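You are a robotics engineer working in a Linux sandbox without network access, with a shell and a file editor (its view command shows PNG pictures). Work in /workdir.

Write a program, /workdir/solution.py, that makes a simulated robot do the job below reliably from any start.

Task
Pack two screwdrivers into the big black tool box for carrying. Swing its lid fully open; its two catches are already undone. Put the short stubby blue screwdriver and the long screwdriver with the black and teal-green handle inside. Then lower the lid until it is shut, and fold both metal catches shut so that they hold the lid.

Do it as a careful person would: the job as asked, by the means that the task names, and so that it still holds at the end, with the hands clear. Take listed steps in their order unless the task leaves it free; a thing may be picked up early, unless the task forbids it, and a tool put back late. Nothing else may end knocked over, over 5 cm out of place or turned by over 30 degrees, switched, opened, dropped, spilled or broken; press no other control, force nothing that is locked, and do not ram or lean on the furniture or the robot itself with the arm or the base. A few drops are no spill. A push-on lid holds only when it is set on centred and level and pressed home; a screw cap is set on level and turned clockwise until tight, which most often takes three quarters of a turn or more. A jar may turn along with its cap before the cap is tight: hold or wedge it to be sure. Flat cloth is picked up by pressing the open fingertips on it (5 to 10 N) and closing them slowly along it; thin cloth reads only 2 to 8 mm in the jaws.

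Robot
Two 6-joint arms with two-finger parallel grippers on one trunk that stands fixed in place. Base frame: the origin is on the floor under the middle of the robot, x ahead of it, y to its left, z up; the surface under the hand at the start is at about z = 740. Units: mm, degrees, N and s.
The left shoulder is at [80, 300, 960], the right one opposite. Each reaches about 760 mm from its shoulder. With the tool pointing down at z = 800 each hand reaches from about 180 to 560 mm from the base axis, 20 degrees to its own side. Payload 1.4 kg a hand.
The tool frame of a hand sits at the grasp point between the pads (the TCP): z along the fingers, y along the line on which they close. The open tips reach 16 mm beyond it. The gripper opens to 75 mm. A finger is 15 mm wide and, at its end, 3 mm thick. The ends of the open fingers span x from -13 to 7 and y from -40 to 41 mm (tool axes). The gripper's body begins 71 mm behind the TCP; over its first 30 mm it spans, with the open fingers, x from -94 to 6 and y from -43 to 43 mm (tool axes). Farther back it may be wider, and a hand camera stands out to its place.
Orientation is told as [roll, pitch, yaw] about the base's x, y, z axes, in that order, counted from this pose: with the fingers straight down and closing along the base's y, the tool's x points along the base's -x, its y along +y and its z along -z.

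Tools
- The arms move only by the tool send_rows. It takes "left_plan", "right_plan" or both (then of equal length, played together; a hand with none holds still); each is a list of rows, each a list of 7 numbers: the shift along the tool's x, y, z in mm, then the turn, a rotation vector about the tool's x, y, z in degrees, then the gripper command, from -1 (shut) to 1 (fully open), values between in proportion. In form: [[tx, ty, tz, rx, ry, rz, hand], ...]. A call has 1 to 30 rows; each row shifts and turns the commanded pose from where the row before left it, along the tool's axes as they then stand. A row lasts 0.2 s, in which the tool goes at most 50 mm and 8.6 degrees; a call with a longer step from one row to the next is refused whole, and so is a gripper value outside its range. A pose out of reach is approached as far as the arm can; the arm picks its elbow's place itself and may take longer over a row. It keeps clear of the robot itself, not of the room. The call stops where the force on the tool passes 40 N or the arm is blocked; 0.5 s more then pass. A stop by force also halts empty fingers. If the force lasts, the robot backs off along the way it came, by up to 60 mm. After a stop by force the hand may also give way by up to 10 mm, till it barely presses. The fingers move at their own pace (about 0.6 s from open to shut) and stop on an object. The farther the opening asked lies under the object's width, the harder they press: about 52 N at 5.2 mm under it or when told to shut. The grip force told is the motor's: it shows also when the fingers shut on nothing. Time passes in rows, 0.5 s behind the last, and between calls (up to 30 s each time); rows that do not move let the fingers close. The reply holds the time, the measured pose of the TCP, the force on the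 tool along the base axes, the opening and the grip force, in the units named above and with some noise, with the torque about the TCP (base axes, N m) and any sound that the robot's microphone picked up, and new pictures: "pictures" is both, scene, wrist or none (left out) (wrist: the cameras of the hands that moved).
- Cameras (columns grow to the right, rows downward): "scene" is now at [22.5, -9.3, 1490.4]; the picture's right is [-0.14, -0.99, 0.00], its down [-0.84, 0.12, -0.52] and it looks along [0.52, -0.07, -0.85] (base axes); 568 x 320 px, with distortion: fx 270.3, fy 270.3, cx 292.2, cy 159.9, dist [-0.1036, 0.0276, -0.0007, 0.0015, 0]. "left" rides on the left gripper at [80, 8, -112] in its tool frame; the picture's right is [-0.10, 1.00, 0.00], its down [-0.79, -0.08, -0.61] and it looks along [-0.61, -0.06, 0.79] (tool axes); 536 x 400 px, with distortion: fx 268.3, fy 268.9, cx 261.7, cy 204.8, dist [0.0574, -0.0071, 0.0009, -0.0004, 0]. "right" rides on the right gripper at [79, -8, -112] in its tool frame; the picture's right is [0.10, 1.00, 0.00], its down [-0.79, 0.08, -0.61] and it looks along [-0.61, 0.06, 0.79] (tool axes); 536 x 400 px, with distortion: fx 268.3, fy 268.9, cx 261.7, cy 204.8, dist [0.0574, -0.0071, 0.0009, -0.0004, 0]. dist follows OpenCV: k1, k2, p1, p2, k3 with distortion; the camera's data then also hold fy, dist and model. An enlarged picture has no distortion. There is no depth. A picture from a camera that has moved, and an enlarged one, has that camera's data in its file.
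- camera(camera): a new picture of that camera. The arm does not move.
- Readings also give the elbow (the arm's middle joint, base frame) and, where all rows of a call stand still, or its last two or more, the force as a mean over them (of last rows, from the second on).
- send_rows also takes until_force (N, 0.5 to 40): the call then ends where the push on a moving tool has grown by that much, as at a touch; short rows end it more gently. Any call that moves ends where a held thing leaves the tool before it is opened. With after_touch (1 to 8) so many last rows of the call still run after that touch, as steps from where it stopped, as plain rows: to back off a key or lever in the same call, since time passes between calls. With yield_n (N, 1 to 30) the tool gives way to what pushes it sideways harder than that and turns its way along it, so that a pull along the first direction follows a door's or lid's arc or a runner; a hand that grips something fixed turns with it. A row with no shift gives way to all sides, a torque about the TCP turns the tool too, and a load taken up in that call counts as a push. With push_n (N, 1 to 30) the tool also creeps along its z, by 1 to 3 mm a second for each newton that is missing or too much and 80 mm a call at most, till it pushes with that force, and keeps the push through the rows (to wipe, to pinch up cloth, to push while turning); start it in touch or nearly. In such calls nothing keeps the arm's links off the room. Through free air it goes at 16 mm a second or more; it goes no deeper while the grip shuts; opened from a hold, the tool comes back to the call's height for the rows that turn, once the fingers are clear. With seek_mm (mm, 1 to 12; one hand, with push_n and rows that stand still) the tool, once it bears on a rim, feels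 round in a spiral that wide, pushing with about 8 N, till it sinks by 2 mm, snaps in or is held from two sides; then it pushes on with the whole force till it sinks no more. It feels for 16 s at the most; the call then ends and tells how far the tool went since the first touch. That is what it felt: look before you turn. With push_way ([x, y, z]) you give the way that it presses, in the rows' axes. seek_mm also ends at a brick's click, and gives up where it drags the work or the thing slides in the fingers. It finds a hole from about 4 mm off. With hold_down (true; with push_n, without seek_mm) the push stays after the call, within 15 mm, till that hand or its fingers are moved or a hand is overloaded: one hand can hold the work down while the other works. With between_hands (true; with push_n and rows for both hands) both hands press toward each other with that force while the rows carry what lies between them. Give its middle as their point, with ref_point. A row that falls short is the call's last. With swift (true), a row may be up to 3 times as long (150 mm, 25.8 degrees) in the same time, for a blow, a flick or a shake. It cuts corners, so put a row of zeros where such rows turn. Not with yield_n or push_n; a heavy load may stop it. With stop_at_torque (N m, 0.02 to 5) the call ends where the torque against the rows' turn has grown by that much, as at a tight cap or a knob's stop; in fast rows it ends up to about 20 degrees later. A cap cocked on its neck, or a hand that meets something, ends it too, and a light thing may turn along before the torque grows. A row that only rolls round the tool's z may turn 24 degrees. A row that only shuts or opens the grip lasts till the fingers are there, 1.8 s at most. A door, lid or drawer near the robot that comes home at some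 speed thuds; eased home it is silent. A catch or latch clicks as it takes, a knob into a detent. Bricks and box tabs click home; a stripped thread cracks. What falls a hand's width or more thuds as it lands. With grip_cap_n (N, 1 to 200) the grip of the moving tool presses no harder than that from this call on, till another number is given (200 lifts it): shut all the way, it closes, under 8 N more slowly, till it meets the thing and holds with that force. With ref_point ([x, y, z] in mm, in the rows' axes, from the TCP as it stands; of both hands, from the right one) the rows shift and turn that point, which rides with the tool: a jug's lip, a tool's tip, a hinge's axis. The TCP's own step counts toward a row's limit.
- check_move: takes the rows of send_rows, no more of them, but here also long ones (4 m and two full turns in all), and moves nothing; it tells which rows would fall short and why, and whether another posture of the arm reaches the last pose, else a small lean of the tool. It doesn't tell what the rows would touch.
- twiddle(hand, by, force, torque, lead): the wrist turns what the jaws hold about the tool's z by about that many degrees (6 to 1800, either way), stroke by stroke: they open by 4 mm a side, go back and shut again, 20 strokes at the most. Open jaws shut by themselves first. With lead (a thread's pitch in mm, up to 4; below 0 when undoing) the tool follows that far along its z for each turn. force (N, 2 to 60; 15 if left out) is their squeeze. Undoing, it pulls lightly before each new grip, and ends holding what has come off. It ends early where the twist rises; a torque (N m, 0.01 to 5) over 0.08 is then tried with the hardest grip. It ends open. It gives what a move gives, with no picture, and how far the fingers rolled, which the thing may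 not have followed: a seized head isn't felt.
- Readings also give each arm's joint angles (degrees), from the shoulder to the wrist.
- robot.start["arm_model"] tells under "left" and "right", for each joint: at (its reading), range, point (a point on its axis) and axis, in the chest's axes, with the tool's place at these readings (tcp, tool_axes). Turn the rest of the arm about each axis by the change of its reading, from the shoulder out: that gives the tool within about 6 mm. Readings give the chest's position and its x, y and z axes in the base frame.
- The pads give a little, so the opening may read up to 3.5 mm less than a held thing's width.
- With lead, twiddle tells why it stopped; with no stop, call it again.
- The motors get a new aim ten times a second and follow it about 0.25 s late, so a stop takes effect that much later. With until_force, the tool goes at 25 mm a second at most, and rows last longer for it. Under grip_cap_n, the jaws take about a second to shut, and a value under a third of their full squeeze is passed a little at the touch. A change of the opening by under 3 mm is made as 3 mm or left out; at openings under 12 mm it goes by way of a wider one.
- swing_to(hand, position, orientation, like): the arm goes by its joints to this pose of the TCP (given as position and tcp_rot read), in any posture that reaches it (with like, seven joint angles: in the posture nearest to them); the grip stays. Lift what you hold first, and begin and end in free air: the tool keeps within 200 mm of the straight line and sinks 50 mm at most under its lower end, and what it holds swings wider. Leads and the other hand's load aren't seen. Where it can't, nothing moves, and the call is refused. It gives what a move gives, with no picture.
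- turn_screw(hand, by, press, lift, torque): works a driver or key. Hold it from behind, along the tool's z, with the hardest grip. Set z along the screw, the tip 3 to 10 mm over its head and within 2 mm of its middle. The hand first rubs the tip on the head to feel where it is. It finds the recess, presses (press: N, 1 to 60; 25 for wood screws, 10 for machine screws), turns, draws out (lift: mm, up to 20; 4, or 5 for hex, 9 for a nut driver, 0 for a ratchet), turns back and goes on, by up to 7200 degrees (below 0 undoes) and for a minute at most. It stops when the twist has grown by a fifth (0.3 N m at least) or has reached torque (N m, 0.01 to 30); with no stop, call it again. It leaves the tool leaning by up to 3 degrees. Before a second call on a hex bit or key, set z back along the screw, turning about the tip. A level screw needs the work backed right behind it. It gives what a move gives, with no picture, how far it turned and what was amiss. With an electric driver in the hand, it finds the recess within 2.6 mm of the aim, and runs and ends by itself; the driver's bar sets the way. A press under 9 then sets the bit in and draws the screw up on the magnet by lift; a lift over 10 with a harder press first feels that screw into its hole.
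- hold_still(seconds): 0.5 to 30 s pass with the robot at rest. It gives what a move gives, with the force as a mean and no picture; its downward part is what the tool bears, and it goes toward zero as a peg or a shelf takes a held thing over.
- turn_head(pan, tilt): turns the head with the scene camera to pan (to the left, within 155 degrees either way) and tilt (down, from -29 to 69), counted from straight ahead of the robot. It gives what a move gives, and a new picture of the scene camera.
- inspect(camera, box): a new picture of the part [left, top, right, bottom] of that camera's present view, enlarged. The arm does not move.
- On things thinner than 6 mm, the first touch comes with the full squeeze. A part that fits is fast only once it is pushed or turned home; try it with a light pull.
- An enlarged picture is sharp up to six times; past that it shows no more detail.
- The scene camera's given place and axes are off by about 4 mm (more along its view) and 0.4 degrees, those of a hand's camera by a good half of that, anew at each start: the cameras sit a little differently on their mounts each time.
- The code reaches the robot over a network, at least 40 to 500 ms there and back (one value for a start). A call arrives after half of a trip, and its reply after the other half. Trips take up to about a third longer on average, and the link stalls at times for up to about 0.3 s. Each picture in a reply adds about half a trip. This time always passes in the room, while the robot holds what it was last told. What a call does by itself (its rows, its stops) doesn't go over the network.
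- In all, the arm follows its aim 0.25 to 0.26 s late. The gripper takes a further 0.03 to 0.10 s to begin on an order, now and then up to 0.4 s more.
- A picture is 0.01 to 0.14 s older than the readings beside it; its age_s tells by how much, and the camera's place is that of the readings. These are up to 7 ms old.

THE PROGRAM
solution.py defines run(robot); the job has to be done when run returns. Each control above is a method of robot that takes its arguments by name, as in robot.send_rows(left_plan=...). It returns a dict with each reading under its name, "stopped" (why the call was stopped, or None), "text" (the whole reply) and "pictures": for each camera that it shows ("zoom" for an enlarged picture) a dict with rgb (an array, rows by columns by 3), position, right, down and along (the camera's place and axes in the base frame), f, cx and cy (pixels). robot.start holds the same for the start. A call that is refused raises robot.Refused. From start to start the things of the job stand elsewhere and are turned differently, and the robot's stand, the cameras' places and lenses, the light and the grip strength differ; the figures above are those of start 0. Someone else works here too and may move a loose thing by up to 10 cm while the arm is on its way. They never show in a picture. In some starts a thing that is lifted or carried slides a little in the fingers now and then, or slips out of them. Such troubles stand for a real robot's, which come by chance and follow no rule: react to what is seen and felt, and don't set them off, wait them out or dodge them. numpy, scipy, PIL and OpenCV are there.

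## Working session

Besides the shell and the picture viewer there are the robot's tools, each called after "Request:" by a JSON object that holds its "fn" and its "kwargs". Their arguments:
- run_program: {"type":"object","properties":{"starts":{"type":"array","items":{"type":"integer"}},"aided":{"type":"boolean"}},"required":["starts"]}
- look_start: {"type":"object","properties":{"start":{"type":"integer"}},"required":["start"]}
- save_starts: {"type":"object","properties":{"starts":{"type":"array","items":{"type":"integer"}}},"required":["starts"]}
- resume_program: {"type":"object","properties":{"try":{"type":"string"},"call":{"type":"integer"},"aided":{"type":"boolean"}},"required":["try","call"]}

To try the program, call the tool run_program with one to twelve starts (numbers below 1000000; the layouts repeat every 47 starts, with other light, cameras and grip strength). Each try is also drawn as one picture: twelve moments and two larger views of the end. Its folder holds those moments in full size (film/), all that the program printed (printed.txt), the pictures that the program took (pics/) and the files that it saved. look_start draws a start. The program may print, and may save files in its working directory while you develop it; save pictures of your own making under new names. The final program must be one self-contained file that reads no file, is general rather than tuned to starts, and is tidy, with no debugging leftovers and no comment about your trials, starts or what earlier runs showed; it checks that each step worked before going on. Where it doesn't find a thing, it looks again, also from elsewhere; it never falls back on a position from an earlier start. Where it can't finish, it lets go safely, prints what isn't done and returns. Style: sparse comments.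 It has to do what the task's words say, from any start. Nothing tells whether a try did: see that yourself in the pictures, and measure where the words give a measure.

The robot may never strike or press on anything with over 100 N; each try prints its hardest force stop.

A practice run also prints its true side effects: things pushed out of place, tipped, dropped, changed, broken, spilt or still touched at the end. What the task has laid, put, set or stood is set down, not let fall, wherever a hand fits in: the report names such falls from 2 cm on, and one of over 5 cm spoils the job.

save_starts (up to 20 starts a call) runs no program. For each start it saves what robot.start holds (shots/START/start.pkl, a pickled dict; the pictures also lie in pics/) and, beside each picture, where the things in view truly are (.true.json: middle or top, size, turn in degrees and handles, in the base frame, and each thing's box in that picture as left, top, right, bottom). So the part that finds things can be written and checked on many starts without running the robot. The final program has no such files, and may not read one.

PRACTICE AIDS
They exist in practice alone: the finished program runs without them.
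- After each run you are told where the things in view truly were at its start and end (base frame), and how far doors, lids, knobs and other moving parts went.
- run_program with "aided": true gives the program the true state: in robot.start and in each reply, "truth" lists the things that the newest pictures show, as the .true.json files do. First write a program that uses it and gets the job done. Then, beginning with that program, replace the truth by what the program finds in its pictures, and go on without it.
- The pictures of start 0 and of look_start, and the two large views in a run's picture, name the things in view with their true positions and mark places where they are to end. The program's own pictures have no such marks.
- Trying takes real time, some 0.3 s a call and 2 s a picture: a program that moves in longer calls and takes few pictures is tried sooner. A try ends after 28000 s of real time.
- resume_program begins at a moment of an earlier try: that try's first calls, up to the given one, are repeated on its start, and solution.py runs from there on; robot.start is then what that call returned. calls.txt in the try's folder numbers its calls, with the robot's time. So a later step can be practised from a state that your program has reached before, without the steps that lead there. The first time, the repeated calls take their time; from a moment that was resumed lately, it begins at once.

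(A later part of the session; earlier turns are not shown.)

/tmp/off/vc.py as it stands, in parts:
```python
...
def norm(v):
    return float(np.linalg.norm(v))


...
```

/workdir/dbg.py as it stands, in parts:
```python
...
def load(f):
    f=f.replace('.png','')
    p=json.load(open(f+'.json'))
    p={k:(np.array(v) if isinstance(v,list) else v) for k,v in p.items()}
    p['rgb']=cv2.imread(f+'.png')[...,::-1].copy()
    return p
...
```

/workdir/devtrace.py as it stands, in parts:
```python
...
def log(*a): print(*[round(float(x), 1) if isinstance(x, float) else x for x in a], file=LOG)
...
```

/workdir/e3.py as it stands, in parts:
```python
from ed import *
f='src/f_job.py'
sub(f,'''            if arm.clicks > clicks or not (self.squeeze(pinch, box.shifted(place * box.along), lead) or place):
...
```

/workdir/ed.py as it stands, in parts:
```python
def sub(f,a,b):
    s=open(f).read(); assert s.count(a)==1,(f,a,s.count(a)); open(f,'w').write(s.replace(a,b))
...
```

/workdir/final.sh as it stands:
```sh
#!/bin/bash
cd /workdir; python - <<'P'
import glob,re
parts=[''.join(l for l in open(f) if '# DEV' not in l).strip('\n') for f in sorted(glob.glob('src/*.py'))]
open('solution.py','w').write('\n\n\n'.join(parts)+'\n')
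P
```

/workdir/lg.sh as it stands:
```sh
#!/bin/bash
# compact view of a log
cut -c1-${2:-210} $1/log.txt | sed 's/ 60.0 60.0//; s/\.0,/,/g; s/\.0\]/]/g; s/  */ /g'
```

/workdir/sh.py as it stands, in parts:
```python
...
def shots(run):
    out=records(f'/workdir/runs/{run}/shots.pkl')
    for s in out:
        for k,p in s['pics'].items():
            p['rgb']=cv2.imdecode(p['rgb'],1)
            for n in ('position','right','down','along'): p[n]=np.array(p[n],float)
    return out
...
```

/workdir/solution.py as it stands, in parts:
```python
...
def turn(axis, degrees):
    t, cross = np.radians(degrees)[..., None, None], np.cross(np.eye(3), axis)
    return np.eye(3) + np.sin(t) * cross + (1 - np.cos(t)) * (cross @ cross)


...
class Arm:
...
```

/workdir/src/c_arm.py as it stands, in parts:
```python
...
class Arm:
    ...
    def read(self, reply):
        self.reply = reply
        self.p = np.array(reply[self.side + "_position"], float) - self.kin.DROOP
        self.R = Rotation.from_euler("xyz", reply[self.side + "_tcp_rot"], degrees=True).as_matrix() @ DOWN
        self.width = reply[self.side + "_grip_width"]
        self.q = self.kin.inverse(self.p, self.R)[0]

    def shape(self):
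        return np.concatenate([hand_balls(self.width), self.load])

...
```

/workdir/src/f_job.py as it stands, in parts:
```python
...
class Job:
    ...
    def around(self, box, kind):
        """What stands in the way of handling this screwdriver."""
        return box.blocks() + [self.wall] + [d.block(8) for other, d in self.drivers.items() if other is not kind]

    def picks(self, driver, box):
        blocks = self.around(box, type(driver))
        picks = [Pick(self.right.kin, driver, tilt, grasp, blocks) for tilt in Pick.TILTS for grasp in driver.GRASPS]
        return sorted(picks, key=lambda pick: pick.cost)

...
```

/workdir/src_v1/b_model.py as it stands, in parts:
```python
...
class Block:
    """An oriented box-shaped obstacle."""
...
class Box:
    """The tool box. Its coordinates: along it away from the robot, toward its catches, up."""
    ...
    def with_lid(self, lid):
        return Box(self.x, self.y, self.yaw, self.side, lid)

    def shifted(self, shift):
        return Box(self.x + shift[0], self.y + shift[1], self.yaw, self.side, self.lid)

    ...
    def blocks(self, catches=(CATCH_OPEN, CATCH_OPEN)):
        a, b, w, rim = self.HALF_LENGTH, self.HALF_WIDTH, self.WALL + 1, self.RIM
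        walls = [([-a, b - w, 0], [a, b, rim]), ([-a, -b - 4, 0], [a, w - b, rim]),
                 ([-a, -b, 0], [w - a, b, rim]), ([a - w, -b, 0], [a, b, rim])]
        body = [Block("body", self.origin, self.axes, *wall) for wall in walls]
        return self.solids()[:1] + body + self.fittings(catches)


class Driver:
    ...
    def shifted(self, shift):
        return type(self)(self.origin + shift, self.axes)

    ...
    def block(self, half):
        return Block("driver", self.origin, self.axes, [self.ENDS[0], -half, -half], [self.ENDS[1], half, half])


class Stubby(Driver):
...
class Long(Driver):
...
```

Request:
{"fn": "run_program", "kwargs": {"starts": [1003,1022], "aided": true}}

```text
start 1003: the program ran to its end; ended at 448 s after 164 calls; force stops 0; side effects: none; picture: runs/057_start1003/film.png
truly, at the start (base frame, mm): tool box lid middle [631.0, 128.0, 896.0], turned to -0.0 degrees (shut 0.0, open 105.0); stubby screwdriver middle [610.0, -90.0, 755.0], turned 90.0 degrees; tool box middle [631.0, 123.0, 801.0], turned -177.0 degrees; screwdriver middle [476.0, -177.0, 756.0], turned 94.0 degrees; tool box left catch middle [734.0, 256.0, 835.0], turned to 60.0 degrees (shut 0.0, open 60.0); tool box right catch middle [514.0, 244.0, 835.0], turned to 60.0 degrees (shut 0.0, open 60.0); fan connector middle [502.0, -285.0, 743.0], turned 173.0 degrees; washer bag middle [448.0, -260.0, 748.0]; dusting brush middle [405.0, 370.0, 748.0], turned -178.0 degrees; washer middle [451.0, -237.0, 741.0], turned 90.0 degrees; fan lead middle [533.0, -222.0, 742.0]; case fan rotor middle [592.0, -257.0, 753.0], turned to -0.0 degrees (shut 0.0, open 360.0); case fan middle [592.0, -257.0, 752.0], turned 118.0 degrees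; washer middle [440.0, -225.0, 741.0], turned 90.0 degrees; computer middle [479.0, -486.0, 922.0], turned 85.0 degrees; sponge middle [370.0, 470.0, 756.0]
truly, at the end (base frame, mm): tool box lid middle [634.0, 145.0, 896.0], turned to -0.0 degrees (shut 0.0, open 105.0); tool box middle [635.0, 140.0, 801.0], turned -179.0 degrees; tool box left catch middle [743.0, 251.0, 854.0], turned to 0.0 degrees (shut 0.0, open 60.0); tool box right catch middle [523.0, 248.0, 854.0], turned to 0.0 degrees (shut 0.0, open 60.0); central radiator screw middle [460.0, -358.0, 989.0], turned to 720.0 degrees (shut 720.0, open 0.0); dusting brush middle [405.0, 370.0, 748.0], turned -178.0 degrees; washer bag middle [448.0, -260.0, 748.0]; sponge middle [370.0, 470.0, 756.0]; warranty leaflet middle [384.0, -101.0, 740.0], its own corners [[431.0, -163.0, 740.0], [428.0, -38.0, 741.0], [338.0, -40.0, 740.0], [341.0, -165.0, 740.0]], 100% lying open; supply switch middle [321.0, -474.0, 800.0], turned to -10.0 degrees (shut -10.0, open 10.0); computer middle [479.0, -486.0, 922.0], turned 85.0 degrees; fan connector middle [502.0, -285.0, 743.0], turned 173.0 degrees; fan lead middle [533.0, -222.0, 742.0]; spray bottle middle [375.0, 625.0, 875.0], turned 110.0 degrees; case fan rotor middle [592.0, -257.0, 753.0], turned to -0.0 degrees (shut 0.0, open 360.0); case fan middle [592.0, -257.0, 752.0], turned 118.0 degrees
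truly, parts that move: tool box lid turns from 0 (shut) to 105 (open) degrees: -0 at the start, -0 to 105 on the way, -0 at the end; tool box left catch turns from 0 (shut) to 60 (open) degrees: 60 at the start, 0 to 60 on the way, 0 at the end; tool box right catch turns from 0 (shut) to 60 (open) degrees: 60 at the start, 0 to 60 on the way, 0 at the end; case fan rotor turns from 0 (shut) to 360 (open) degrees: -0 at the start, -0 to -0 on the way, -0 at the end; central radiator screw turns from 720 (shut) to 0 (open) degrees: 720 at the start, 720 to 720 on the way, 720 at the end; speed dial turns from 0 (shut) to 270 (open) degrees: 0 at the start, 0 to 0 on the way, 0 at the end; dock switch turns from -10 (shut) to 10 (open) degrees: -10 at the start, -10 to -10 on the way, -10 at the end; front radiator screw turns from 720 (shut) to 0 (open) degrees: 720 at the start, 720 to 720 on the way, 720 at the end
Hitch: the lid stands at 0 degrees.
Both screwdrivers are in the box, its lid is shut and both catches have clicked.

start 1022: the program ran to its end; ended at 519 s after 161 calls; force stops 0; side effects: none; picture: runs/057_start1022/film.png
truly, at the start (base frame, mm): tool box lid middle [586.0, 71.0, 896.0], turned to -0.0 degrees (shut 0.0, open 105.0); stubby screwdriver middle [610.0, -90.0, 755.0], turned 90.0 degrees; tool box middle [586.0, 66.0, 801.0], turned -179.0 degrees; screwdriver middle [476.0, -177.0, 756.0], turned 94.0 degrees; tool box left catch middle [695.0, 194.0, 835.0], turned to 60.0 degrees (shut 0.0, open 60.0); tool box right catch middle [475.0, 192.0, 835.0], turned to 60.0 degrees (shut 0.0, open 60.0); fan connector middle [502.0, -285.0, 743.0], turned 173.0 degrees; washer bag middle [448.0,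 -260.0, 748.0]; washer middle [451.0, -237.0, 741.0], turned 90.0 degrees; dusting brush middle [405.0, 370.0, 748.0], turned -178.0 degrees; fan lead middle [533.0, -222.0, 742.0]; case fan rotor middle [592.0, -257.0, 753.0], turned to -0.0 degrees (shut 0.0, open 360.0); case fan middle [592.0, -257.0, 752.0], turned 118.0 degrees; washer middle [440.0, -225.0, 741.0], turned 90.0 degrees; computer middle [479.0, -486.0, 922.0], turned 85.0 degrees; sponge middle [370.0, 470.0, 756.0]
truly, at the end (base frame, mm): tool box lid middle [586.0, 73.0, 896.0], turned to -0.0 degrees (shut 0.0, open 105.0); tool box middle [586.0, 68.0, 801.0], turned -180.0 degrees; tool box left catch middle [695.0, 178.0, 854.0], turned to 0.0 degrees (shut 0.0, open 60.0); tool box right catch middle [475.0, 177.0, 854.0], turned to 0.0 degrees (shut 0.0, open 60.0); central radiator screw middle [460.0, -358.0, 989.0], turned to 720.0 degrees (shut 720.0, open 0.0); dusting brush middle [405.0, 370.0, 748.0], turned -178.0 degrees; sponge middle [370.0, 470.0, 756.0]; washer bag middle [448.0, -260.0, 748.0]; warranty leaflet middle [384.0, -101.0, 740.0], its own corners [[431.0, -163.0, 740.0], [428.0, -38.0, 741.0], [338.0, -40.0, 740.0], [341.0, -165.0, 740.0]], 100% lying open; supply switch middle [321.0, -474.0, 800.0], turned to -10.0 degrees (shut -10.0, open 10.0); computer middle [479.0, -486.0, 922.0], turned 85.0 degrees; fan connector middle [502.0, -285.0, 743.0], turned 173.0 degrees; fan lead middle [533.0, -222.0, 742.0]; spray bottle middle [375.0, 625.0, 875.0], turned 110.0 degrees; drive dock middle [606.0, 400.0, 773.0], turned 90.0 degrees; case fan rotor middle [592.0, -257.0, 753.0], turned to 0.0 degrees (shut 0.0, open 360.0)
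truly, parts that move: tool box lid turns from 0 (shut) to 105 (open) degrees: -0 at the start, -0 to 105 on the way, -0 at the end; tool box left catch turns from 0 (shut) to 60 (open) degrees: 60 at the start, 0 to 60 on the way, 0 at the end; tool box right catch turns from 0 (shut) to 60 (open) degrees: 60 at the start, 0 to 60 on the way, 0 at the end; case fan rotor turns from 0 (shut) to 360 (open) degrees: -0 at the start, -0 to -0 on the way, 0 at the end; central radiator screw turns from 720 (shut) to 0 (open) degrees: 720 at the start, 720 to 720 on the way, 720 at the end; speed dial turns from 0 (shut) to 270 (open) degrees: 0 at the start, 0 to 0 on the way, 0 at the end; tester switch turns from -10 (shut) to 10 (open) degrees: -10 at the start, -10 to -10 on the way, -10 at the end; supply switch turns from -10 (shut) to 10 (open) degrees: -10 at the start, -10 to -10 on the way, -10 at the end
Hitch: the long screwdriver has been moved.
Both screwdrivers are in the box, its lid is shut and both catches have clicked.
```

```bash
cd /workdir; ./final.sh; ./lg.sh runs/057_start1003 190 | grep -vE "^(box|fit| fit)" | awk '/^grip/{n++} n>=1 && c++<42'; echo ...; grep -E "^bar offsets|^offset" runs/057_start1003/log.txt; echo =====; ./lg.sh runs/057_start1022 170 | grep -vE "^ fit" | awk '/^pick long/{n++} n>=1 && c++<20'
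```

```text
grip 13.5 [-46. 45.1 33.4 63.2] 44.0
 r t21.0 p[ 500 -297 873] lag[0 0 0] F[0 1 0] w44.0 box [631, 123] -177.0 -0.0 
 r t25.5 p[558 104 961] lag[-1 -2 -5] F[1 0 0] w44.0 box [631, 123] -177.0 -0.0 
 r t26.6 p[560 105 963] lag[-1 0 -9] F[-1 0 0] w44.0 box [631, 123] -177.0 -0.0 
 seen box [627.8 135. ] 3.4 0.0 44 [44, 42, 42] ERR [-3.2 12. ] 0.2 0.0
 r t29.4 p[572 117 942] lag[ 1 -2 4] F[-3 -3 0] w44.0 box [631, 123] -177.0 -0.0 
 r t31.2 p[582 127 919] lag[ 1 -6 1] F[-8 -8 0] w44.0 box [631, 123] -177.0 -0.0 
 r t32.2 p[582 128 920] lag[ 2 -10 -10] F[ 0 -2 0] w44.0 box [631, 123] -177.0 -0.0 
 r t35.7 p[583 121 915] lag[ 3 -16 -15] F[0 0 0] w17.4 box [630, 126] -177.0 -0.0 
offset [ 0.9 -11.3 -8. ]
 r t39.6 p[597 108 991] lag[-2 14 -7] F[-1 -1 1] w0.0 box [630, 126] -177.0 -0.0 stopped in row 15 (right hand): the held thing left the tool; the commanded pose is now the m
hinge 76.4
 r t40.5 p[597 108 992] lag[0 0 0] F[1 0 0] w0.0 box [630, 126] -177.0 -0.0 
 r t42.3 p[597 108 992] lag[0 0 0] F[-1 0 -1] w35.9 box [630, 126] -177.0 -0.0 
 r t44.4 p[ 571 68 1035] lag[ 2 3 -4] F[5 4 0] w35.9 box [630, 126] -177.0 -0.0 
 seen box [627.4 138.1] 2.9 0.0 37 [35, 37, 37, 15, 20, 20] ERR [-2.6 12.1] -0.0 0.0
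TROUBLE the lid stands at 0 degrees
 seen box [627. 138.5] 3.0 0.0 39 [39, 37, 37, 18, 20, 20] ERR [-3. 12.5] 0.1 0.0
grip 12.9 [-46. 45.1 34.3 65. ] 44.0
 r t56.8 p[ 570 67 1035] lag[ 1 2 -4] F[5 4 1] w44.0 box [630, 126] -177.0 -0.0 
 r t59.1 p[560 107 966] lag[ 0 -1 7] F[-5 -5 -1] w44.0 box [630, 126] -177.0 -0.0 
 seen box [627.1 139. ] 3.0 0.0 42 [42, 40, 40] ERR [-2.9 13. ] 0.1 0.0
 r t61.9 p[568 119 942] lag[-2 -4 3] F[-6 -6 0] w44.0 box [630, 126] -177.0 -0.0 
 r t63.8 p[583 131 923] lag[ 2 -7 5] F[-6 -6 -1] w44.0 box [630, 126] -177.0 -0.0 
 r t67.2 p[585 125 914] lag[ 4 -13 -4] F[-4 -5 0] w16.6 box [629, 128] -178.0 -0.0 
offset [ 3.6 -11.7 -9.1]
 r t73.9 p[591 77 954] lag[-10 6 -40] F[11 8 -2] w14.1 box [629, 128] -178.0 25.6 
 r t80.6 p[594 7 968] lag[ 2 7 -4] F[ 7 6 -1] w14.1 box [629, 128] -178.0 59.1 
 r t87.2 p[597 -49 950] lag[ 2 -3 -9] F[5 2 0] w14.1 box [629, 128] -178.0 86.1 
 r t91.7 p[598 -64 939] lag[ 0 -2 -12] F[3 1 0] w14.1 box [629, 128] -178.0 94.7 
 seen box [624.6 137.6] 2.4 95.0 58 [53, 58, 58] ERR [-4.4 9.6] 0.3 0.3
bar offsets {np.True_: np.float64(-25.0)} [ 12. -30.4 -21.5]
offset [ 12. -30.4 -21.5]
 r t98.1 p[599 -80 924] lag[ -3 3 -14] F[2 3 0] w14.1 box [629, 128] -178.0 105.0 
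 seen box [624. 137.2] 2.4 105.0 61 [61, 59, 59] ERR [-5. 9.2] 0.3 0.0
 r t100.4 p[599 -80 923] lag[ 0 1 -1] F[-1 -1 0] w14.1 box [629, 128] -178.0 105.0 
bar offsets {np.True_: np.float64(-25.0)} [ 13. -29.8 -24.3]
 r t102.3 p[599 -80 923] lag[0 1 0] F[-2 1 -1] w35.9 box [629, 128] -178.0 105.0 
 r t104.3 p[ 574 -135 948] lag[ 4 1 -2] F[ 4 1 -2] w35.9 box [629, 128] -178.0 105.0 
 seen box [623.8 137.2] 2.3 105.0 62 [16, 29, 29, 62, 60, 60] ERR [-5.2 9.2] 0.3 0.0
 seen box [623.7 137.2] 2.4 105.0 62 [16, 29, 29, 62, 60, 60] ERR [-5.3 9.2] 0.3 0.0
 seen box [623.1 137.1] 2.4 105.0 61 [14, 28, 28, 61, 59, 59] ERR [-5.9 9.1] 0.3 0.0
...
offset [  0.9 -11.3  -8. ]
offset [  3.6 -11.7  -9.1]
bar offsets {np.True_: np.float64(-25.0)} [ 12.  -30.4 -21.5]
offset [ 12.  -30.4 -21.5]
bar offsets {np.True_: np.float64(-25.0)} [ 13.  -29.8 -24.3]
offset [  3.5 -11.1 -26.6]
bar offsets {np.True_: np.float64(-25.0), np.False_: np.float64(-11.972750395041096)} [11.6 -8.9 -7.5]
=====
pick long screwdriver 0.0 18 -36.0 [-0. 0. 0.2]
 r t267.1 p[411 49 930] lag[ 2 -1 2] F[-2 0 0] w53.8 box [585, 64] 180.0 105.0 
 r t275.6 p[ 379 -180 1059] lag[-1 1 3] F[-3 -2 -3] w53.8 box [585, 64] 180.0 105.0 
 r t281.0 p[ 363 -185 818] lag[ 1 -1 3] F[ 0 -1 1] w53.8 box [585, 64] 180.0 105.0 scre[ 365 -199 758]97/87 
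sighted [ 295.8 -202. 749.4] 2 ERR [ 0.3 5.6 -8.6] -5.0
TROUBLE the long screwdriver has been moved
 seen box [593.9 65.6] 0.0 105.0 59 [11, 31, 29, 59, 57, 57] ERR [8.9 1.6] 0.0 0.0
 seen box [593.4 65.7] 0.1 105.0 59 [13, 30, 28, 59, 57, 57] ERR [8.4 1.7] 0.1 0.0
pick long screwdriver 3.2 9 0.0 [4. 3.5 1.7]
 r t303.4 p[ 363 -184 818] lag[ 1 -1 3] F[ 0 -1 1] w53.8 box [585, 64] 180.0 105.0 scre[ 365 -199 758]97/87 
 r t305.9 p[ 289 -204 817] lag[ 0 0 -1] F[ 0 0 -2] w53.8 box [585, 64] 180.0 105.0 scre[ 365 -199 758]97/87 
sighted [ 298.6 -205.7 744.7] 3 ERR [ 3.1 1.8 -13.3] -4.5
 r t309.0 p[ 295 -208 772] lag[2 1 4] F[0 0 2] w53.8 box [585, 64] 180.0 105.0 scre[ 365 -199 758]97/87 
 r t310.2 p[ 297 -207 772] lag[-2 -1 1] F[-3 0 0] w53.8 box [585, 64] 180.0 105.0 scre[ 365 -199 758]97/87 
 r t312.4 p[ 296 -207 748] lag[2 0 9] F[-2 0 10] w53.7 box [585, 64] 180.0 105.0 scre[ 365 -199 758]97/87 
 r t313.6 p[ 296 -207 749] lag[0 0 0] F[1 0 1] w53.7 box [585, 64] 180.0 105.0 scre[ 365 -199 758]97/87 
 r t315.8 p[ 295 -207 749] lag[0 0 0] F[-1 -1 0] w29.4 box [585, 64] 180.0 105.0 scre[ 366 -200 758]99/87 
grasp miss [-3.2 -1. 1.6]
 r t318.2 p[ 293 -208 822] lag[-6 -2 -5] F[-1 0 -4] w29.3 box [585, 64] 180.0 105.0 scre[ 362 -201 830]99/88 
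 seen box [594.1 65.8] 0.1 105.0 62 [62, 60, 60] ERR [9.1 1.8] 0.1 0.0
```

```bash
cd /workdir; for r in 056 057; do echo == $r; python3 - $r <<'EOF'
import pickle, sys, numpy as np
f=open(f'runs/{sys.argv[1]}_start1022/data.pkl','rb'); last=None; prev=None
while True:
    try: side,p,R,r=pickle.load(f)
    except EOFError: break
    T={t['name']:t for t in r.get('truth',[])}
    if r['time_s']>330: break
    if 'screwdriver' in T:
        c=np.array(T['screwdriver']['centre'])
        if last is None or np.linalg.norm(c-last)>1.5:
            print('prev',prev); print(r['time_s'],side,np.round(r[side+'_position']),c,T['screwdriver']['yaw'])
        last=c; prev=(r['time_s'],side,np.round(r[side+'_position']))
EOF
done; ./lg.sh runs/057_start1022 170 | grep -vE "^ fit|^ seen" | awk '/^bar offsets/{n++} n>=1 && c++<26'
```

```text
== 056
prev None
11.8 left [302. 320. 960.] [ 476. -177.  756.] 94.0
prev (166.1, 'right', array([ 585., -154.,  824.]))
169.3 right [ 590. -143.  780.] [ 477. -176.  757.] 96.0
prev (173.0, 'right', array([ 606., -138.,  768.]))
175.0 right [ 607. -137.  768.] [ 458. -189.  756.] -166.0
prev (317.7, 'right', array([ 359., -210.,  756.]))
319.7 right [ 360. -210.  756.] [ 458. -191.  756.] -135.0
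prev (319.7, 'right', array([ 360., -210.,  756.]))
321.9 right [ 346. -214.  819.] [ 443. -195.  813.] -6.0
== 057
prev None
12.4 left [302. 320. 960.] [ 476. -177.  756.] 94.0
prev (180.0, 'right', array([ 589., -146.,  783.]))
182.4 right [ 603. -139.  766.] [ 480. -177.  756.] 98.0
prev (183.8, 'right', array([ 603., -140.,  767.]))
185.8 right [ 605. -140.  769.] [ 474. -177.  759.] 102.0
prev (185.8, 'right', array([ 605., -140.,  769.]))
188.0 right [ 568. -159.  818.] [ 438. -186.  784.] 106.0
prev (188.0, 'right', array([ 568., -159.,  818.]))
199.8 right [ 580. -141. 1185.] [ 365. -199.  758.] 97.0
prev (315.8, 'right', array([ 295., -207.,  758.]))
318.2 right [ 293. -208.  831.] [ 362. -201.  830.] 99.0
prev (318.2, 'right', array([ 293., -208.,  831.]))
329.1 right [ 480.  -24. 1116.] [ 519.  -18. 1170.] 163.0
bar offsets {np.True_: np.float64(-19.734011729865735)} [ 0.6 -7.6 -20.1]
 r t146.5 p[ 549 -124 928] lag[-1 -5 -8] F[1 0 0] w36.4 box [585, 64] 180.0 105.0 
 r t148.7 p[ 522 -167 971] lag[ 4 1 -1] F[ 4 1 -1] w36.4 box [585, 64] 180.0 105.0 
pick stubby screwdriver 9.2 28 0.0 [-8.3 23. 0. ]
 r t167.4 p[ 520 -168 970] lag[ 2 0 -2] F[1 1 0] w54.4 box [585, 64] 180.0 105.0 
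 r t176.1 p[ 585 -156 816] lag[1 0 4] F[-4 0 1] w54.4 box [585, 64] 180.0 105.0 stub[ 616 -132 755]99/90 scre[ 476 -177 756]93/89 
sighted [ 601.4 -135.3 744.1] 7 ERR [ 1.2 -0.8 -10.9] -2.1
 r t180.0 p[ 589 -146 774] lag[ 3 -3 9] F[-1 -1 2] w54.4 box [585, 64] 180.0 105.0 stub[ 616 -132 755]99/90 scre[ 477 -177 756]93/92 
 r t182.4 p[ 603 -139 758] lag[ 0 -5 13] F[-8 -4 5] w54.4 box [585, 64] 180.0 105.0 stub[ 616 -132 755]99/90 scre[ 480 -177 756]98/90 
 r t183.8 p[ 603 -140 758] lag[ 1 -2 1] F[-3 0 0] w54.4 box [585, 64] 180.0 105.0 stub[ 616 -132 755]99/90 scre[ 480 -177 756]98/90 
 r t185.8 p[ 605 -140 760] lag[ 2 -1 2] F[2 1 1] w31.8 box [585, 64] 180.0 105.0 stub[ 615 -138 756]86/90 scre[ 474 -177 759]102/88 
grasp miss [ 3.7 -4.2 7.6]
 r t188.0 p[ 568 -159 808] lag[ 0 0 -9] F[ 5 1 -2] w31.7 box [585, 64] 180.0 105.0 stub[ 578 -154 805]86/91 scre[ 438 -186 784]106/77 
put 1.9 [ -2.9 -17.5 -11.6 -150.6 22.3 -14. 18.5]
 r t199.8 p[ 580 -141 1176] lag[-2 -2 -3] F[-7 -3 -6] w31.1 box [585, 64] 180.0 105.0 stub[ 594 -140 1181]61/61 
 r t203.8 p[464 85 917] lag[ 2 -3 1] F[0 0 0] w30.8 box [585, 64] 180.0 105.0 stub[473 87 909]80/91 
 r t205.0 p[464 85 918] lag[ 0 -4 -14] F[ 2 0 -2] w30.8 box [585, 64] 180.0 105.0 stub[473 87 909]80/91 
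 r t206.2 p[465 87 924] lag[ 0 -5 -12] F[-2 -2 -3] w30.8 box [585, 64] 180.0 105.0 stub[475 89 916]80/90 
 r t211.2 p[455 84 812] lag[ 2 -4 2] F[-10 -9 -1] w30.8 box [585, 64] 180.0 105.0 stub[461 84 801]84/100 
 r t214.0 p[453 86 770] lag[ 4 -1 7] F[2 1 1] w30.8 box [585, 64] 180.0 105.0 stub[459 85 759]86/103 
put miss [ 1.9 -0.3 -6.9]
 r t215.2 p[453 85 771] lag[ 0 -1 0] F[-5 -4 0] w30.8 box [585, 64] 180.0 105.0 stub[458 84 759]86/103 
 r t217.6 p[453 85 771] lag[ 0 -1 0] F[0 0 0] w41.8 box [585, 64] 180.0 105.0 stub[452 89 760]73/90 
 r t221.2 p[466 85 917] lag[ 1 0 -9] F[4 4 1] w41.8 box [585, 64] 180.0 105.0 
lookout [443.2 88.4 763. ] 12.6 [ 67.2 16.3 -4.8 175.8]
 r t226.2 p[412 48 931] lag[ 2 -2 3] F[-2 -3 0] w41.8 box [585, 64] 180.0 105.0 
```

```bash
cd /workdir; cat > knock.py <<'EOF'
import pickle, sys, numpy as np, os, re
rows=[]
for d in sys.argv[1:]:
    if not os.path.exists(d+'/data.pkl'): continue
    f=open(d+'/data.pkl','rb'); first=None; worst=0; turned=0; stub0=None; gone=False; aside=None
    while True:
        try: side,p,R,r=pickle.load(f)
        except Exception: break
        T={t['name']:t for t in r.get('truth',[])}
        if 'screwdriver' in T:
            c=np.array(T['screwdriver']['centre']); y=T['screwdriver']['yaw']
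            if first is None: first=c,y
            near=np.linalg.norm(np.array(r['right_position'])[:2]-(c[:2]-[70,0]))<70 and r['right_position'][2]<860
            if near: break
            worst=max(worst,np.linalg.norm(c-first[0])); turned=max(turned,abs((y-first[1]+180)%360-180))
    if first is None: continue
    L=open(d+'/log.txt').read()
    room=re.findall(r'^room (.*)$',L,re.M); pick=re.findall(r'^pick stubby screwdriver (.*)$',L,re.M)
    rows.append((d,worst,turned,room,pick))
print(len(rows),'aided runs;',sum(bool(r[3]) for r in rows),'with make_room')
for d,w,t,room,pick in rows:
    if w>3 or t>3 or room: print(d[5:],int(d.split('start')[1])%47,'moved %.0f turned %.0f'%(w,t),[re.sub(' +',' ',x) for x in room],re.sub(' +',' ',pick[-1]) if pick else '')
EOF
python3 knock.py runs/04[0-9]* runs/05[0-9]*; grep -n "class Driver" -A62 src/b_model.py
```

```text
44 aided runs; 6 with make_room
048_start121 27 moved 0 turned 0 ['59.1 20 9.5 [-30. -45. 0.]'] 10.9 28 0.0 [-8.8 25. 0. ]
049_start123 29 moved 111 turned 12 ['71.4 0 1000.0 None'] 
049_start129 35 moved 0 turned 0 ['56.5 19 9.3 [-30. -45. 0.]'] 10.3 28 0.0 [-10.8 24.1 0. ]
052_start129 35 moved 0 turned 0 ['56.0 19 9.3 [-30. -45. 0.]'] 7.3 18 0.0 [-8.6 19.5 0. ]
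056_start1022 35 moved 22 turned 100 ['52.0 20 9.2 [ 0. -45. 0.]'] 10.0 28 0.0 [-8.8 23.4 0. ]
057_start1022 35 moved 113 turned 12 ['51.7 20 8.8 [ 0. -45. 0.]'] 9.2 28 0.0 [-8.3 23. 0. ]
87:class Driver:
88-    """A screwdriver. Its outline is (place along it from the middle of its handle, radius)."""
89-
90-    def __init__(self, origin, axes):
91-        self.origin, self.axes = np.asarray(origin, float), axes
92-        self.yaw = np.degrees(np.arctan2(axes[1, 0], axes[0, 0]))
93-
94-    @classmethod
95-    def balls(cls, origin, axes):
96-        place, radius = np.array(cls.OUTLINE, float).T
97-        centres = origin[..., None, :] + place[:, None] * axes[..., None, :, 0]
98-        return np.concatenate([centres, np.broadcast_to(radius[:, None], centres.shape[:-1] + (1,))], -1)
99-
100-    def shifted(self, shift):
101-        return type(self)(self.origin + shift, self.axes)
102-
103-    def hold(self, p, R):
104-        """A hand's pose in this screwdriver's frame."""
105-        return self.axes.T @ (p - self.origin), self.axes.T @ R
106-
107-    def beads(self):
108-        """Its shape as a close row of balls."""
109-        place, radius = np.array(self.OUTLINE, float).T
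110-        along = np.arange(place[0], place[-1] + 4, 8)
111-        return np.c_[self.origin + along[:, None] * self.axes[:, 0], np.interp(along, place, radius)]
112-
113-    def footprint(self):
114-        """Balls that cover it, and the fingertips that come down beside it."""
115-        tips = self.origin + np.array([(0, side * 22) for side in (-1, 1)]) @ self.axes[:, :2].T
116-        return np.r_[self.beads(), np.c_[tips, [6, 6]]]
117-
118-    def block(self, half):
119-        return Block("driver", self.origin, self.axes, [self.ENDS[0], -half, -half], [self.ENDS[1], half, half])
120-
121-
122-class Stubby(Driver):
123-    NAME = "stubby screwdriver"
124-    ENDS, RADIUS = (-24.0, 24.0), 15.0
125-    OUTLINE = [(-11, 15), (0, 15), (11, 14), (35, 4), (53, 3)]
126-    PROFILE = [(-19, 14), (-12, 16), (8, 16), (19, 13)]
127-    BAND, SHAFT, HUE, LIKENESS = (-10.0, 16.0), (32.0, 54.0), (-0.11, 0.13), 0.55
128-    GRASPS, SKEW, PITCH, TURN = (0.0,), 28.0, (-30.0, 40.0), 60.0
129-
130-
131-class Long(Driver):
132-    NAME = "long screwdriver"
133-    ENDS, RADIUS = (-67.0, 78.0), 16.0
134-    OUTLINE = [(-53, 15), (-30, 16), (0, 16), (30, 14), (63, 17), (105, 4), (140, 4), (175, 4), (204, 3)]
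135-    PROFILE = [(-62, 13), (-45, 16), (-10, 16), (25, 13), (45, 13), (62, 17), (73, 16)]
136-    BAND, SHAFT, HUE, LIKENESS = (22.0, 52.0), (95.0, 200.0), (-0.3, -0.03), 0.3
137-    GRASPS, SKEW, PITCH, TURN = (0.0, -36.0, 32.0), 4.0, (-5.0, 5.0), 40.0
138-
139-
140-def hand_balls(opening):
141-    """The hand as balls (x, y, z, radius) in the tool frame; the first 12 are the fingertips."""
142-    tips = [(x, 2, z, 2) for x, z in [(4, 13), (-9, 13), (4, 0), (-14, 0)]] + [(2, 4, -13, 4), (-23, 4, -13, 4)]
143-    shanks = [(-1, 7, -28, 7), (-18, 7, -28, 7), (-35, 6, -28, 6), (-3, 10, -45, 10), (-25, 10, -45, 10),
144-              (-48, 10, -47, 10)] + [(x, 16, -68, 14) for x in (-7, -32, -57, -82)]
145-    fingers = [(x, s * (opening / 2 + y), z, r) for x, y, z, r in tips + shanks for s in (-1, 1)]
146-    body = [(x, y, -86, 16) for x in (-8, -32, -56, -80) for y in (-31, 0, 31)]
147-    body += [(0, y, -77, 6) for y in (-37, 0, 37)]
148-    motor = [(-44, 0, -115, 31), (-44, 0, -140, 31), (-82, 0, -110, 19)]
149-    camera = [(x, 0, -123, 12) for x in (0, 20, 40, 60)] + [(86, 0, -121, 24)]
```

```bash
cd /workdir; sed -n 1,42p src/d_plan.py; grep -n "def gaps" -A16 src/b_model.py; grep -n "def hand_balls" -B3 -A22 src/b_model.py
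```

```text
# ---------------------------------------------------------------- choosing poses

def slab(height):
    return Block("table", np.zeros(3), np.eye(3), [150, -1000, 0], [1300, 1000, TABLE + height])


def shortfall(gap, want=20.0):
    return np.maximum(want - gap, 0) ** 2 / want


def strain(kin, poses, opening, blocks, spare=None):
    """A cost that grows as stacks of poses near the joints' limits or come close to the blocks."""
    solved = [kin.inverse(p, R) for p, R in poses]
    room = np.min([room for _, room in solved], 0)
    cost = shortfall(room, 10) + 10 * np.maximum(2 - room, 0) + 500.0 * (room < -5)
    near = room >= -5
    balls = kin.balls(np.array([q[near] for q, _ in solved]), hand_balls(opening))
    for name in sorted({block.name for block in blocks}):
        cost[near] += shortfall(gaps(balls, [block for block in blocks if block.name == name], spare).min(0))
    return cost


def lowest(R, balls):
    return (R[..., 2, :] @ balls[:, :3].T - balls[:, 3]).min(-1)


class Rest:
    """Where a hand waits, clear of the lid's swing."""

    def __init__(self, kin, box, wall):
        blocks = [block for lid in (0.0, 55.0, box.OPEN) for block in box.with_lid(lid).blocks()]

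        def cost(*values):
            x, out, tilt = self.values = values
            q, room = kin.inverse(*self.pose(kin))
            balls = kin.balls(q, hand_balls(75))
            return (shortfall(room, 15) + shortfall(gaps(balls, blocks), 70) + shortfall(gaps(balls, [wall]), 30)
                    + 0.01 * np.abs(x - 300) + 0.02 * np.abs(out - 20) + 0.01 * np.abs(tilt - 10))

        self.values, self.cost = search(cost, (210, 340), (-70, 110), (-15, 20), samples=300, rounds=4)
249:def gaps(balls, blocks, spare=None):
250-    """Least distance of the balls to the blocks; spare names blocks that the first so many may touch."""
251-    least = np.full(balls.shape[:-2], 1e3)
252-    for block in blocks:
253-        part = balls[..., (spare or {}).get(block.name, 0):, :]
254-        if part.shape[-2]:
255-            least = np.minimum(least, (block.distance(part[..., :3]) - part[..., 3]).min(-1))
256-    return least
257-
137-    GRASPS, SKEW, PITCH, TURN = (0.0, -36.0, 32.0), 4.0, (-5.0, 5.0), 40.0
138-
139-
140:def hand_balls(opening):
141-    """The hand as balls (x, y, z, radius) in the tool frame; the first 12 are the fingertips."""
142-    tips = [(x, 2, z, 2) for x, z in [(4, 13), (-9, 13), (4, 0), (-14, 0)]] + [(2, 4, -13, 4), (-23, 4, -13, 4)]
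143-    shanks = [(-1, 7, -28, 7), (-18, 7, -28, 7), (-35, 6, -28, 6), (-3, 10, -45, 10), (-25, 10, -45, 10),
144-              (-48, 10, -47, 10)] + [(x, 16, -68, 14) for x in (-7, -32, -57, -82)]
145-    fingers = [(x, s * (opening / 2 + y), z, r) for x, y, z, r in tips + shanks for s in (-1, 1)]
146-    body = [(x, y, -86, 16) for x in (-8, -32, -56, -80) for y in (-31, 0, 31)]
147-    body += [(0, y, -77, 6) for y in (-37, 0, 37)]
148-    motor = [(-44, 0, -115, 31), (-44, 0, -140, 31), (-82, 0, -110, 19)]
149-    camera = [(x, 0, -123, 12) for x in (0, 20, 40, 60)] + [(86, 0, -121, 24)]
150-    return np.array(fingers + body + motor + camera, float)
151-
152-
153-TIPS, FINGERS = 12, 32
154-
155-
156-class Kinematics:
157-    """Closed-form model of one arm; works on stacks of poses."""
158-    STIFFNESS = np.array([80.0, 80.0, 80.0, 10.0, 12.0, 12.0])
159-    FRICTION = np.array([0.2, 0.7, 0.5, 0.3, 0.4, 0.3])
160-    DROOP = 9.0 * UP  # the hand hangs this much lower than its motors tell
161-    CAMERA = hand_balls(0)[-1]
162-
```

```bash
cd /workdir; grep -n "\.block(\|ENDS" src/*.py; python3 - <<'EOF'
from ed import sub
sub('src/b_model.py', """    def block(self, half):
        return Block("driver", self.origin, self.axes, [self.ENDS[0], -half, -half], [self.ENDS[1], half, half])
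""", """    def block(self, half):
        return Block("driver", self.origin, self.axes, [self.ENDS[0], -half, -half], [self.ENDS[1], half, half])

    def shaft(self):
        return Block("shaft", self.origin, self.axes, [self.ENDS[1], -4, -15], [self.OUTLINE[-1][0] + 3, 4, 4])
""")
sub('src/f_job.py', """        return box.blocks() + [self.wall] + [d.block(8) for other, d in self.drivers.items() if other is not kind]
""", """        others = [driver for other, driver in self.drivers.items() if other is not kind]
        return box.blocks() + [self.wall] + [part for driver in others for part in (driver.block(8), driver.shaft())]
""")
EOF
./final.sh; cp solution.py /tmp/off/vd.py
cat > room_test.py <<'EOF'
import sys, pickle, types, numpy as np
S = types.ModuleType('S'); exec(open(sys.argv[1]).read(), S.__dict__)
start = pickle.load(open('shots/35/start.pkl', 'rb'))
class Fake: start = start
job = S.Job.__new__(S.Job)
job.left, job.right = S.Arm(Fake, 'left'), S.Arm(Fake, 'right')
job.wall = S.Block("wall", np.zeros(3), np.eye(3), [230, -1000, 0], [1300, -335.6, 1130])
box = S.Box(586, 66, 0.5, 1).with_lid(105.0)
stub = S.Stubby(np.array([594, -90, 755.]), S.turn(S.UP, 2))
job.drivers = {S.Stubby: stub, S.Long: S.Long(np.array([406, -182, 756.]), S.turn(S.UP, 4))}
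xs = range(-120, 121, 30); print('     ', *['%5d' % x for x in xs])
for y in range(0, -136, -15):
    print('%5d' % y, *['%5.1f' % min(999, job.picks(stub.shifted(np.array([x, y, 0.])), box)[0].cost) for x in xs])
EOF
python3 room_test.py final_v1.py; python3 room_test.py /tmp/off/vd.py; grep -n "class TableMap" -A40 src/e_eyes.py | head -60; grep -n "def map_table" -A12 src/e_eyes.py
```

```text
src/b_model.py:119:        return Block("driver", self.origin, self.axes, [self.ENDS[0], -half, -half], [self.ENDS[1], half, half])
src/b_model.py:124:    ENDS, RADIUS = (-24.0, 24.0), 15.0
src/b_model.py:133:    ENDS, RADIUS = (-67.0, 78.0), 16.0
src/f_job.py:231:        return box.blocks() + [self.wall] + [d.block(8) for other, d in self.drivers.items() if other is not kind]
       -120   -90   -60   -30     0    30    60    90   120
    0  29.6  30.6  44.6  42.9  54.0  52.7  50.7  50.0  86.2
  -15  13.3  15.2  16.3  18.0  21.8  23.6  23.3  22.2  36.4
  -30  10.9  10.7   9.9   9.9  10.7  11.2  11.5  11.4  26.5
  -45  23.7   6.9   6.6   6.5   7.1   7.6   7.3   7.5  23.1
  -60  30.8   3.8   3.9   3.9   4.1   4.5   4.3   4.8  17.5
  -75   8.8   1.8   1.9   1.8   1.8   2.1   1.9   3.0  15.9
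  -90   0.7   0.4   0.4   0.3   0.3   0.5   0.4   2.0  15.7
 -105  17.1   1.3   0.0   0.0   0.0   0.0   0.0   1.3  16.2
 -120  23.9   1.7   0.0   0.0   0.0   0.0   0.0   0.9  17.7
 -135   7.4   1.3   0.0   0.0   0.0   0.0   0.1   1.1  15.9
       -120   -90   -60   -30     0    30    60    90   120
    0  29.6  30.6  44.6  42.9  54.0  52.7  51.2  50.8  86.2
  -15  13.3  15.2  17.7  20.8  23.1  27.1  23.3  22.2  36.4
  -30  11.2  15.7  15.6  17.5  20.5  19.0  11.5  11.4  26.6
  -45  35.0  26.9  24.9  26.2  30.8  17.9   7.3   7.5  24.0
  -60  48.5  31.9  28.6  27.5  24.7   9.6   4.3   4.8  17.5
  -75  13.3   4.7   5.0   3.5   2.5   2.1   1.9   3.0  15.9
  -90   0.7   0.6   1.2   2.2   3.6   2.2   0.4   2.0  15.7
 -105  27.2  15.8  17.1  20.1  24.2   5.0   0.0   1.3  16.2
 -120  36.8  21.4  16.3  12.8   9.7   3.9   0.0   0.9  17.7
 -135   9.3   3.2   1.3   0.6   0.2   0.1   0.1   1.1  15.9
88:class TableMap:
89-    """Where a view shows the table's bare top, within a range of x and y."""
90-    CELL = 3.0
91-
92-    def __init__(self, view, low, high):
93-        x, y = np.mgrid[low[0]:high[0]:self.CELL, low[1]:high[1]:self.CELL]
94-        self.cells, self.eye = np.dstack([x, y, np.full_like(x, TABLE)]), view.position
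95-        rgb = view.sample(view.smooth(1.5, self.cells.mean((0, 1))), self.cells)
96-        seen = view.sample(view.open, self.cells) > 0.99
97-        self.wood = wood_colour(rgb[seen])
98-        if self.wood is None:
99-            raise Trouble("the table is not in view")
100-        self.bare = cv2.morphologyEx(np.uint8(seen & self.like_wood(rgb)), cv2.MORPH_OPEN, np.ones((5, 5))) > 0
101-
102-    def like_wood(self, rgb):
103-        red, blue = np.moveaxis(tint(rgb) - tint(self.wood), -1, 0)
104-        return (np.abs(red) < 0.2) & (blue < 0.12) & (blue > -0.3) & (rgb[..., 1] > 0.5 * self.wood[1])
105-
106-    def forget(self, balls, margin):
107-        """Counts as bare what these balls hide."""
108-        rays = unit(self.cells - self.eye)
109-        for ball in balls:
110-            self.bare |= np.linalg.norm(np.cross(rays, ball[:3] - self.eye), axis=-1) < ball[3] + margin
111-
112-    def is_bare(self, balls, margin):
113-        taken = self.cells[~self.bare][:, None, :2]
114-        return bool((np.linalg.norm(taken - balls[:, :2], axis=-1) > balls[:, 3] + margin).all())
115-
116-
117-def cuboid_edges(low, high, upright, top, bottom):
118-    """Samples along a cuboid's rounded edges: centre of the rounding, the two faces' normals, its radius."""
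119-    rows, ends = [], np.array([low, high], float)
120-    for a, b, c in (0, 1, 2), (1, 2, 0), (2, 0, 1):
121-        for i, j in np.ndindex(2, 2):
122-            normals = np.eye(3)[[b, c]] * [[2 * i - 1], [2 * j - 1]]
123-            radius = upright if a == 2 else top if normals[:, 2].sum() > 0 else bottom
124-            for place in np.linspace(low[a] + 12, high[a] - 12, 2 + int((high[a] - low[a]) / 13)):
125-                point = np.zeros(3)
126-                point[[a, b, c]] = place, ends[i, b], ends[j, c]
127-                rows.append(np.r_[point - radius * normals.sum(0), normals.ravel(), radius])
128-    return np.array(rows)
297:    def map_table(self, low, high):
298-        return TableMap(self.zoom_table(low, high), low, high)
299-
300-    def right_bound(self, arm):
301-        """The y up to which the table is free of tall things, as the hand's camera sees it from above."""
302-        table = TableMap(self.wrist(arm), arm.p[:2] + [20, -300], arm.p[:2] + [140, 120])
303-        reached = table.cells[0, table.bare.mean(0) > 0.3, 1]
304-        return min([*(reached + 32), arm.p[1] - 30])
305-
306-    def find_box(self):
307-        self.turn_head()
308-        box = fit_box(self.wide, Box(600, 50, 0, 1), 250, 30, 0, 18, 15000)[0]
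309-        box = fit_box(self.wide, box, 30, 6, 0, 8)[0]
```

```bash
cd /workdir; python3 - <<'EOF'
import pickle, cv2, numpy as np
f=open('runs/057_start1022/shots.pkl','rb'); out=[]
while True:
    try: s=pickle.load(f)
    except EOFError: break
    out.append(s)
print([(i,s['what'],list(s['pics'])) for i,s in enumerate(out[:16])])
ims=[]
for s in out[:16]:
    for k,p in s['pics'].items():
        ims.append(cv2.cvtColor(cv2.imdecode(p['rgb'],1),cv2.COLOR_RGB2BGR))
print([i.shape for i in ims])
sel=[ims[i] for i in (4,6)]
h=480
cv2.imwrite('m2.png',np.hstack([cv2.resize(i,(int(i.shape[1]*h/i.shape[0]),h)) for i in sel]))
EOF
```

```text
[(0, 'right', ['right']), (1, 'scene', ['scene']), (2, 'zoom', ['zoom']), (3, 'zoom', ['zoom']), (4, 'zoom', ['zoom']), (5, 'zoom', ['zoom']), (6, 'zoom', ['zoom']), (7, 'right', ['right']), (8, 'right', ['right']), (9, 'zoom', ['zoom']), (10, 'zoom', ['zoom']), (11, 'zoom', ['zoom']), (12, 'right', ['right']), (13, 'zoom', ['zoom']), (14, 'zoom', ['zoom']), (15, 'zoom', ['zoom'])]
[(400, 536, 3), (320, 568, 3), (319, 568, 3), (319, 568, 3), (319, 568, 3), (319, 568, 3), (319, 568, 3), (400, 536, 3), (400, 536, 3), (319, 568, 3), (319, 568, 3), (319, 568, 3), (400, 536, 3), (319, 568, 3), (319, 568, 3), (319, 568, 3)]
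```

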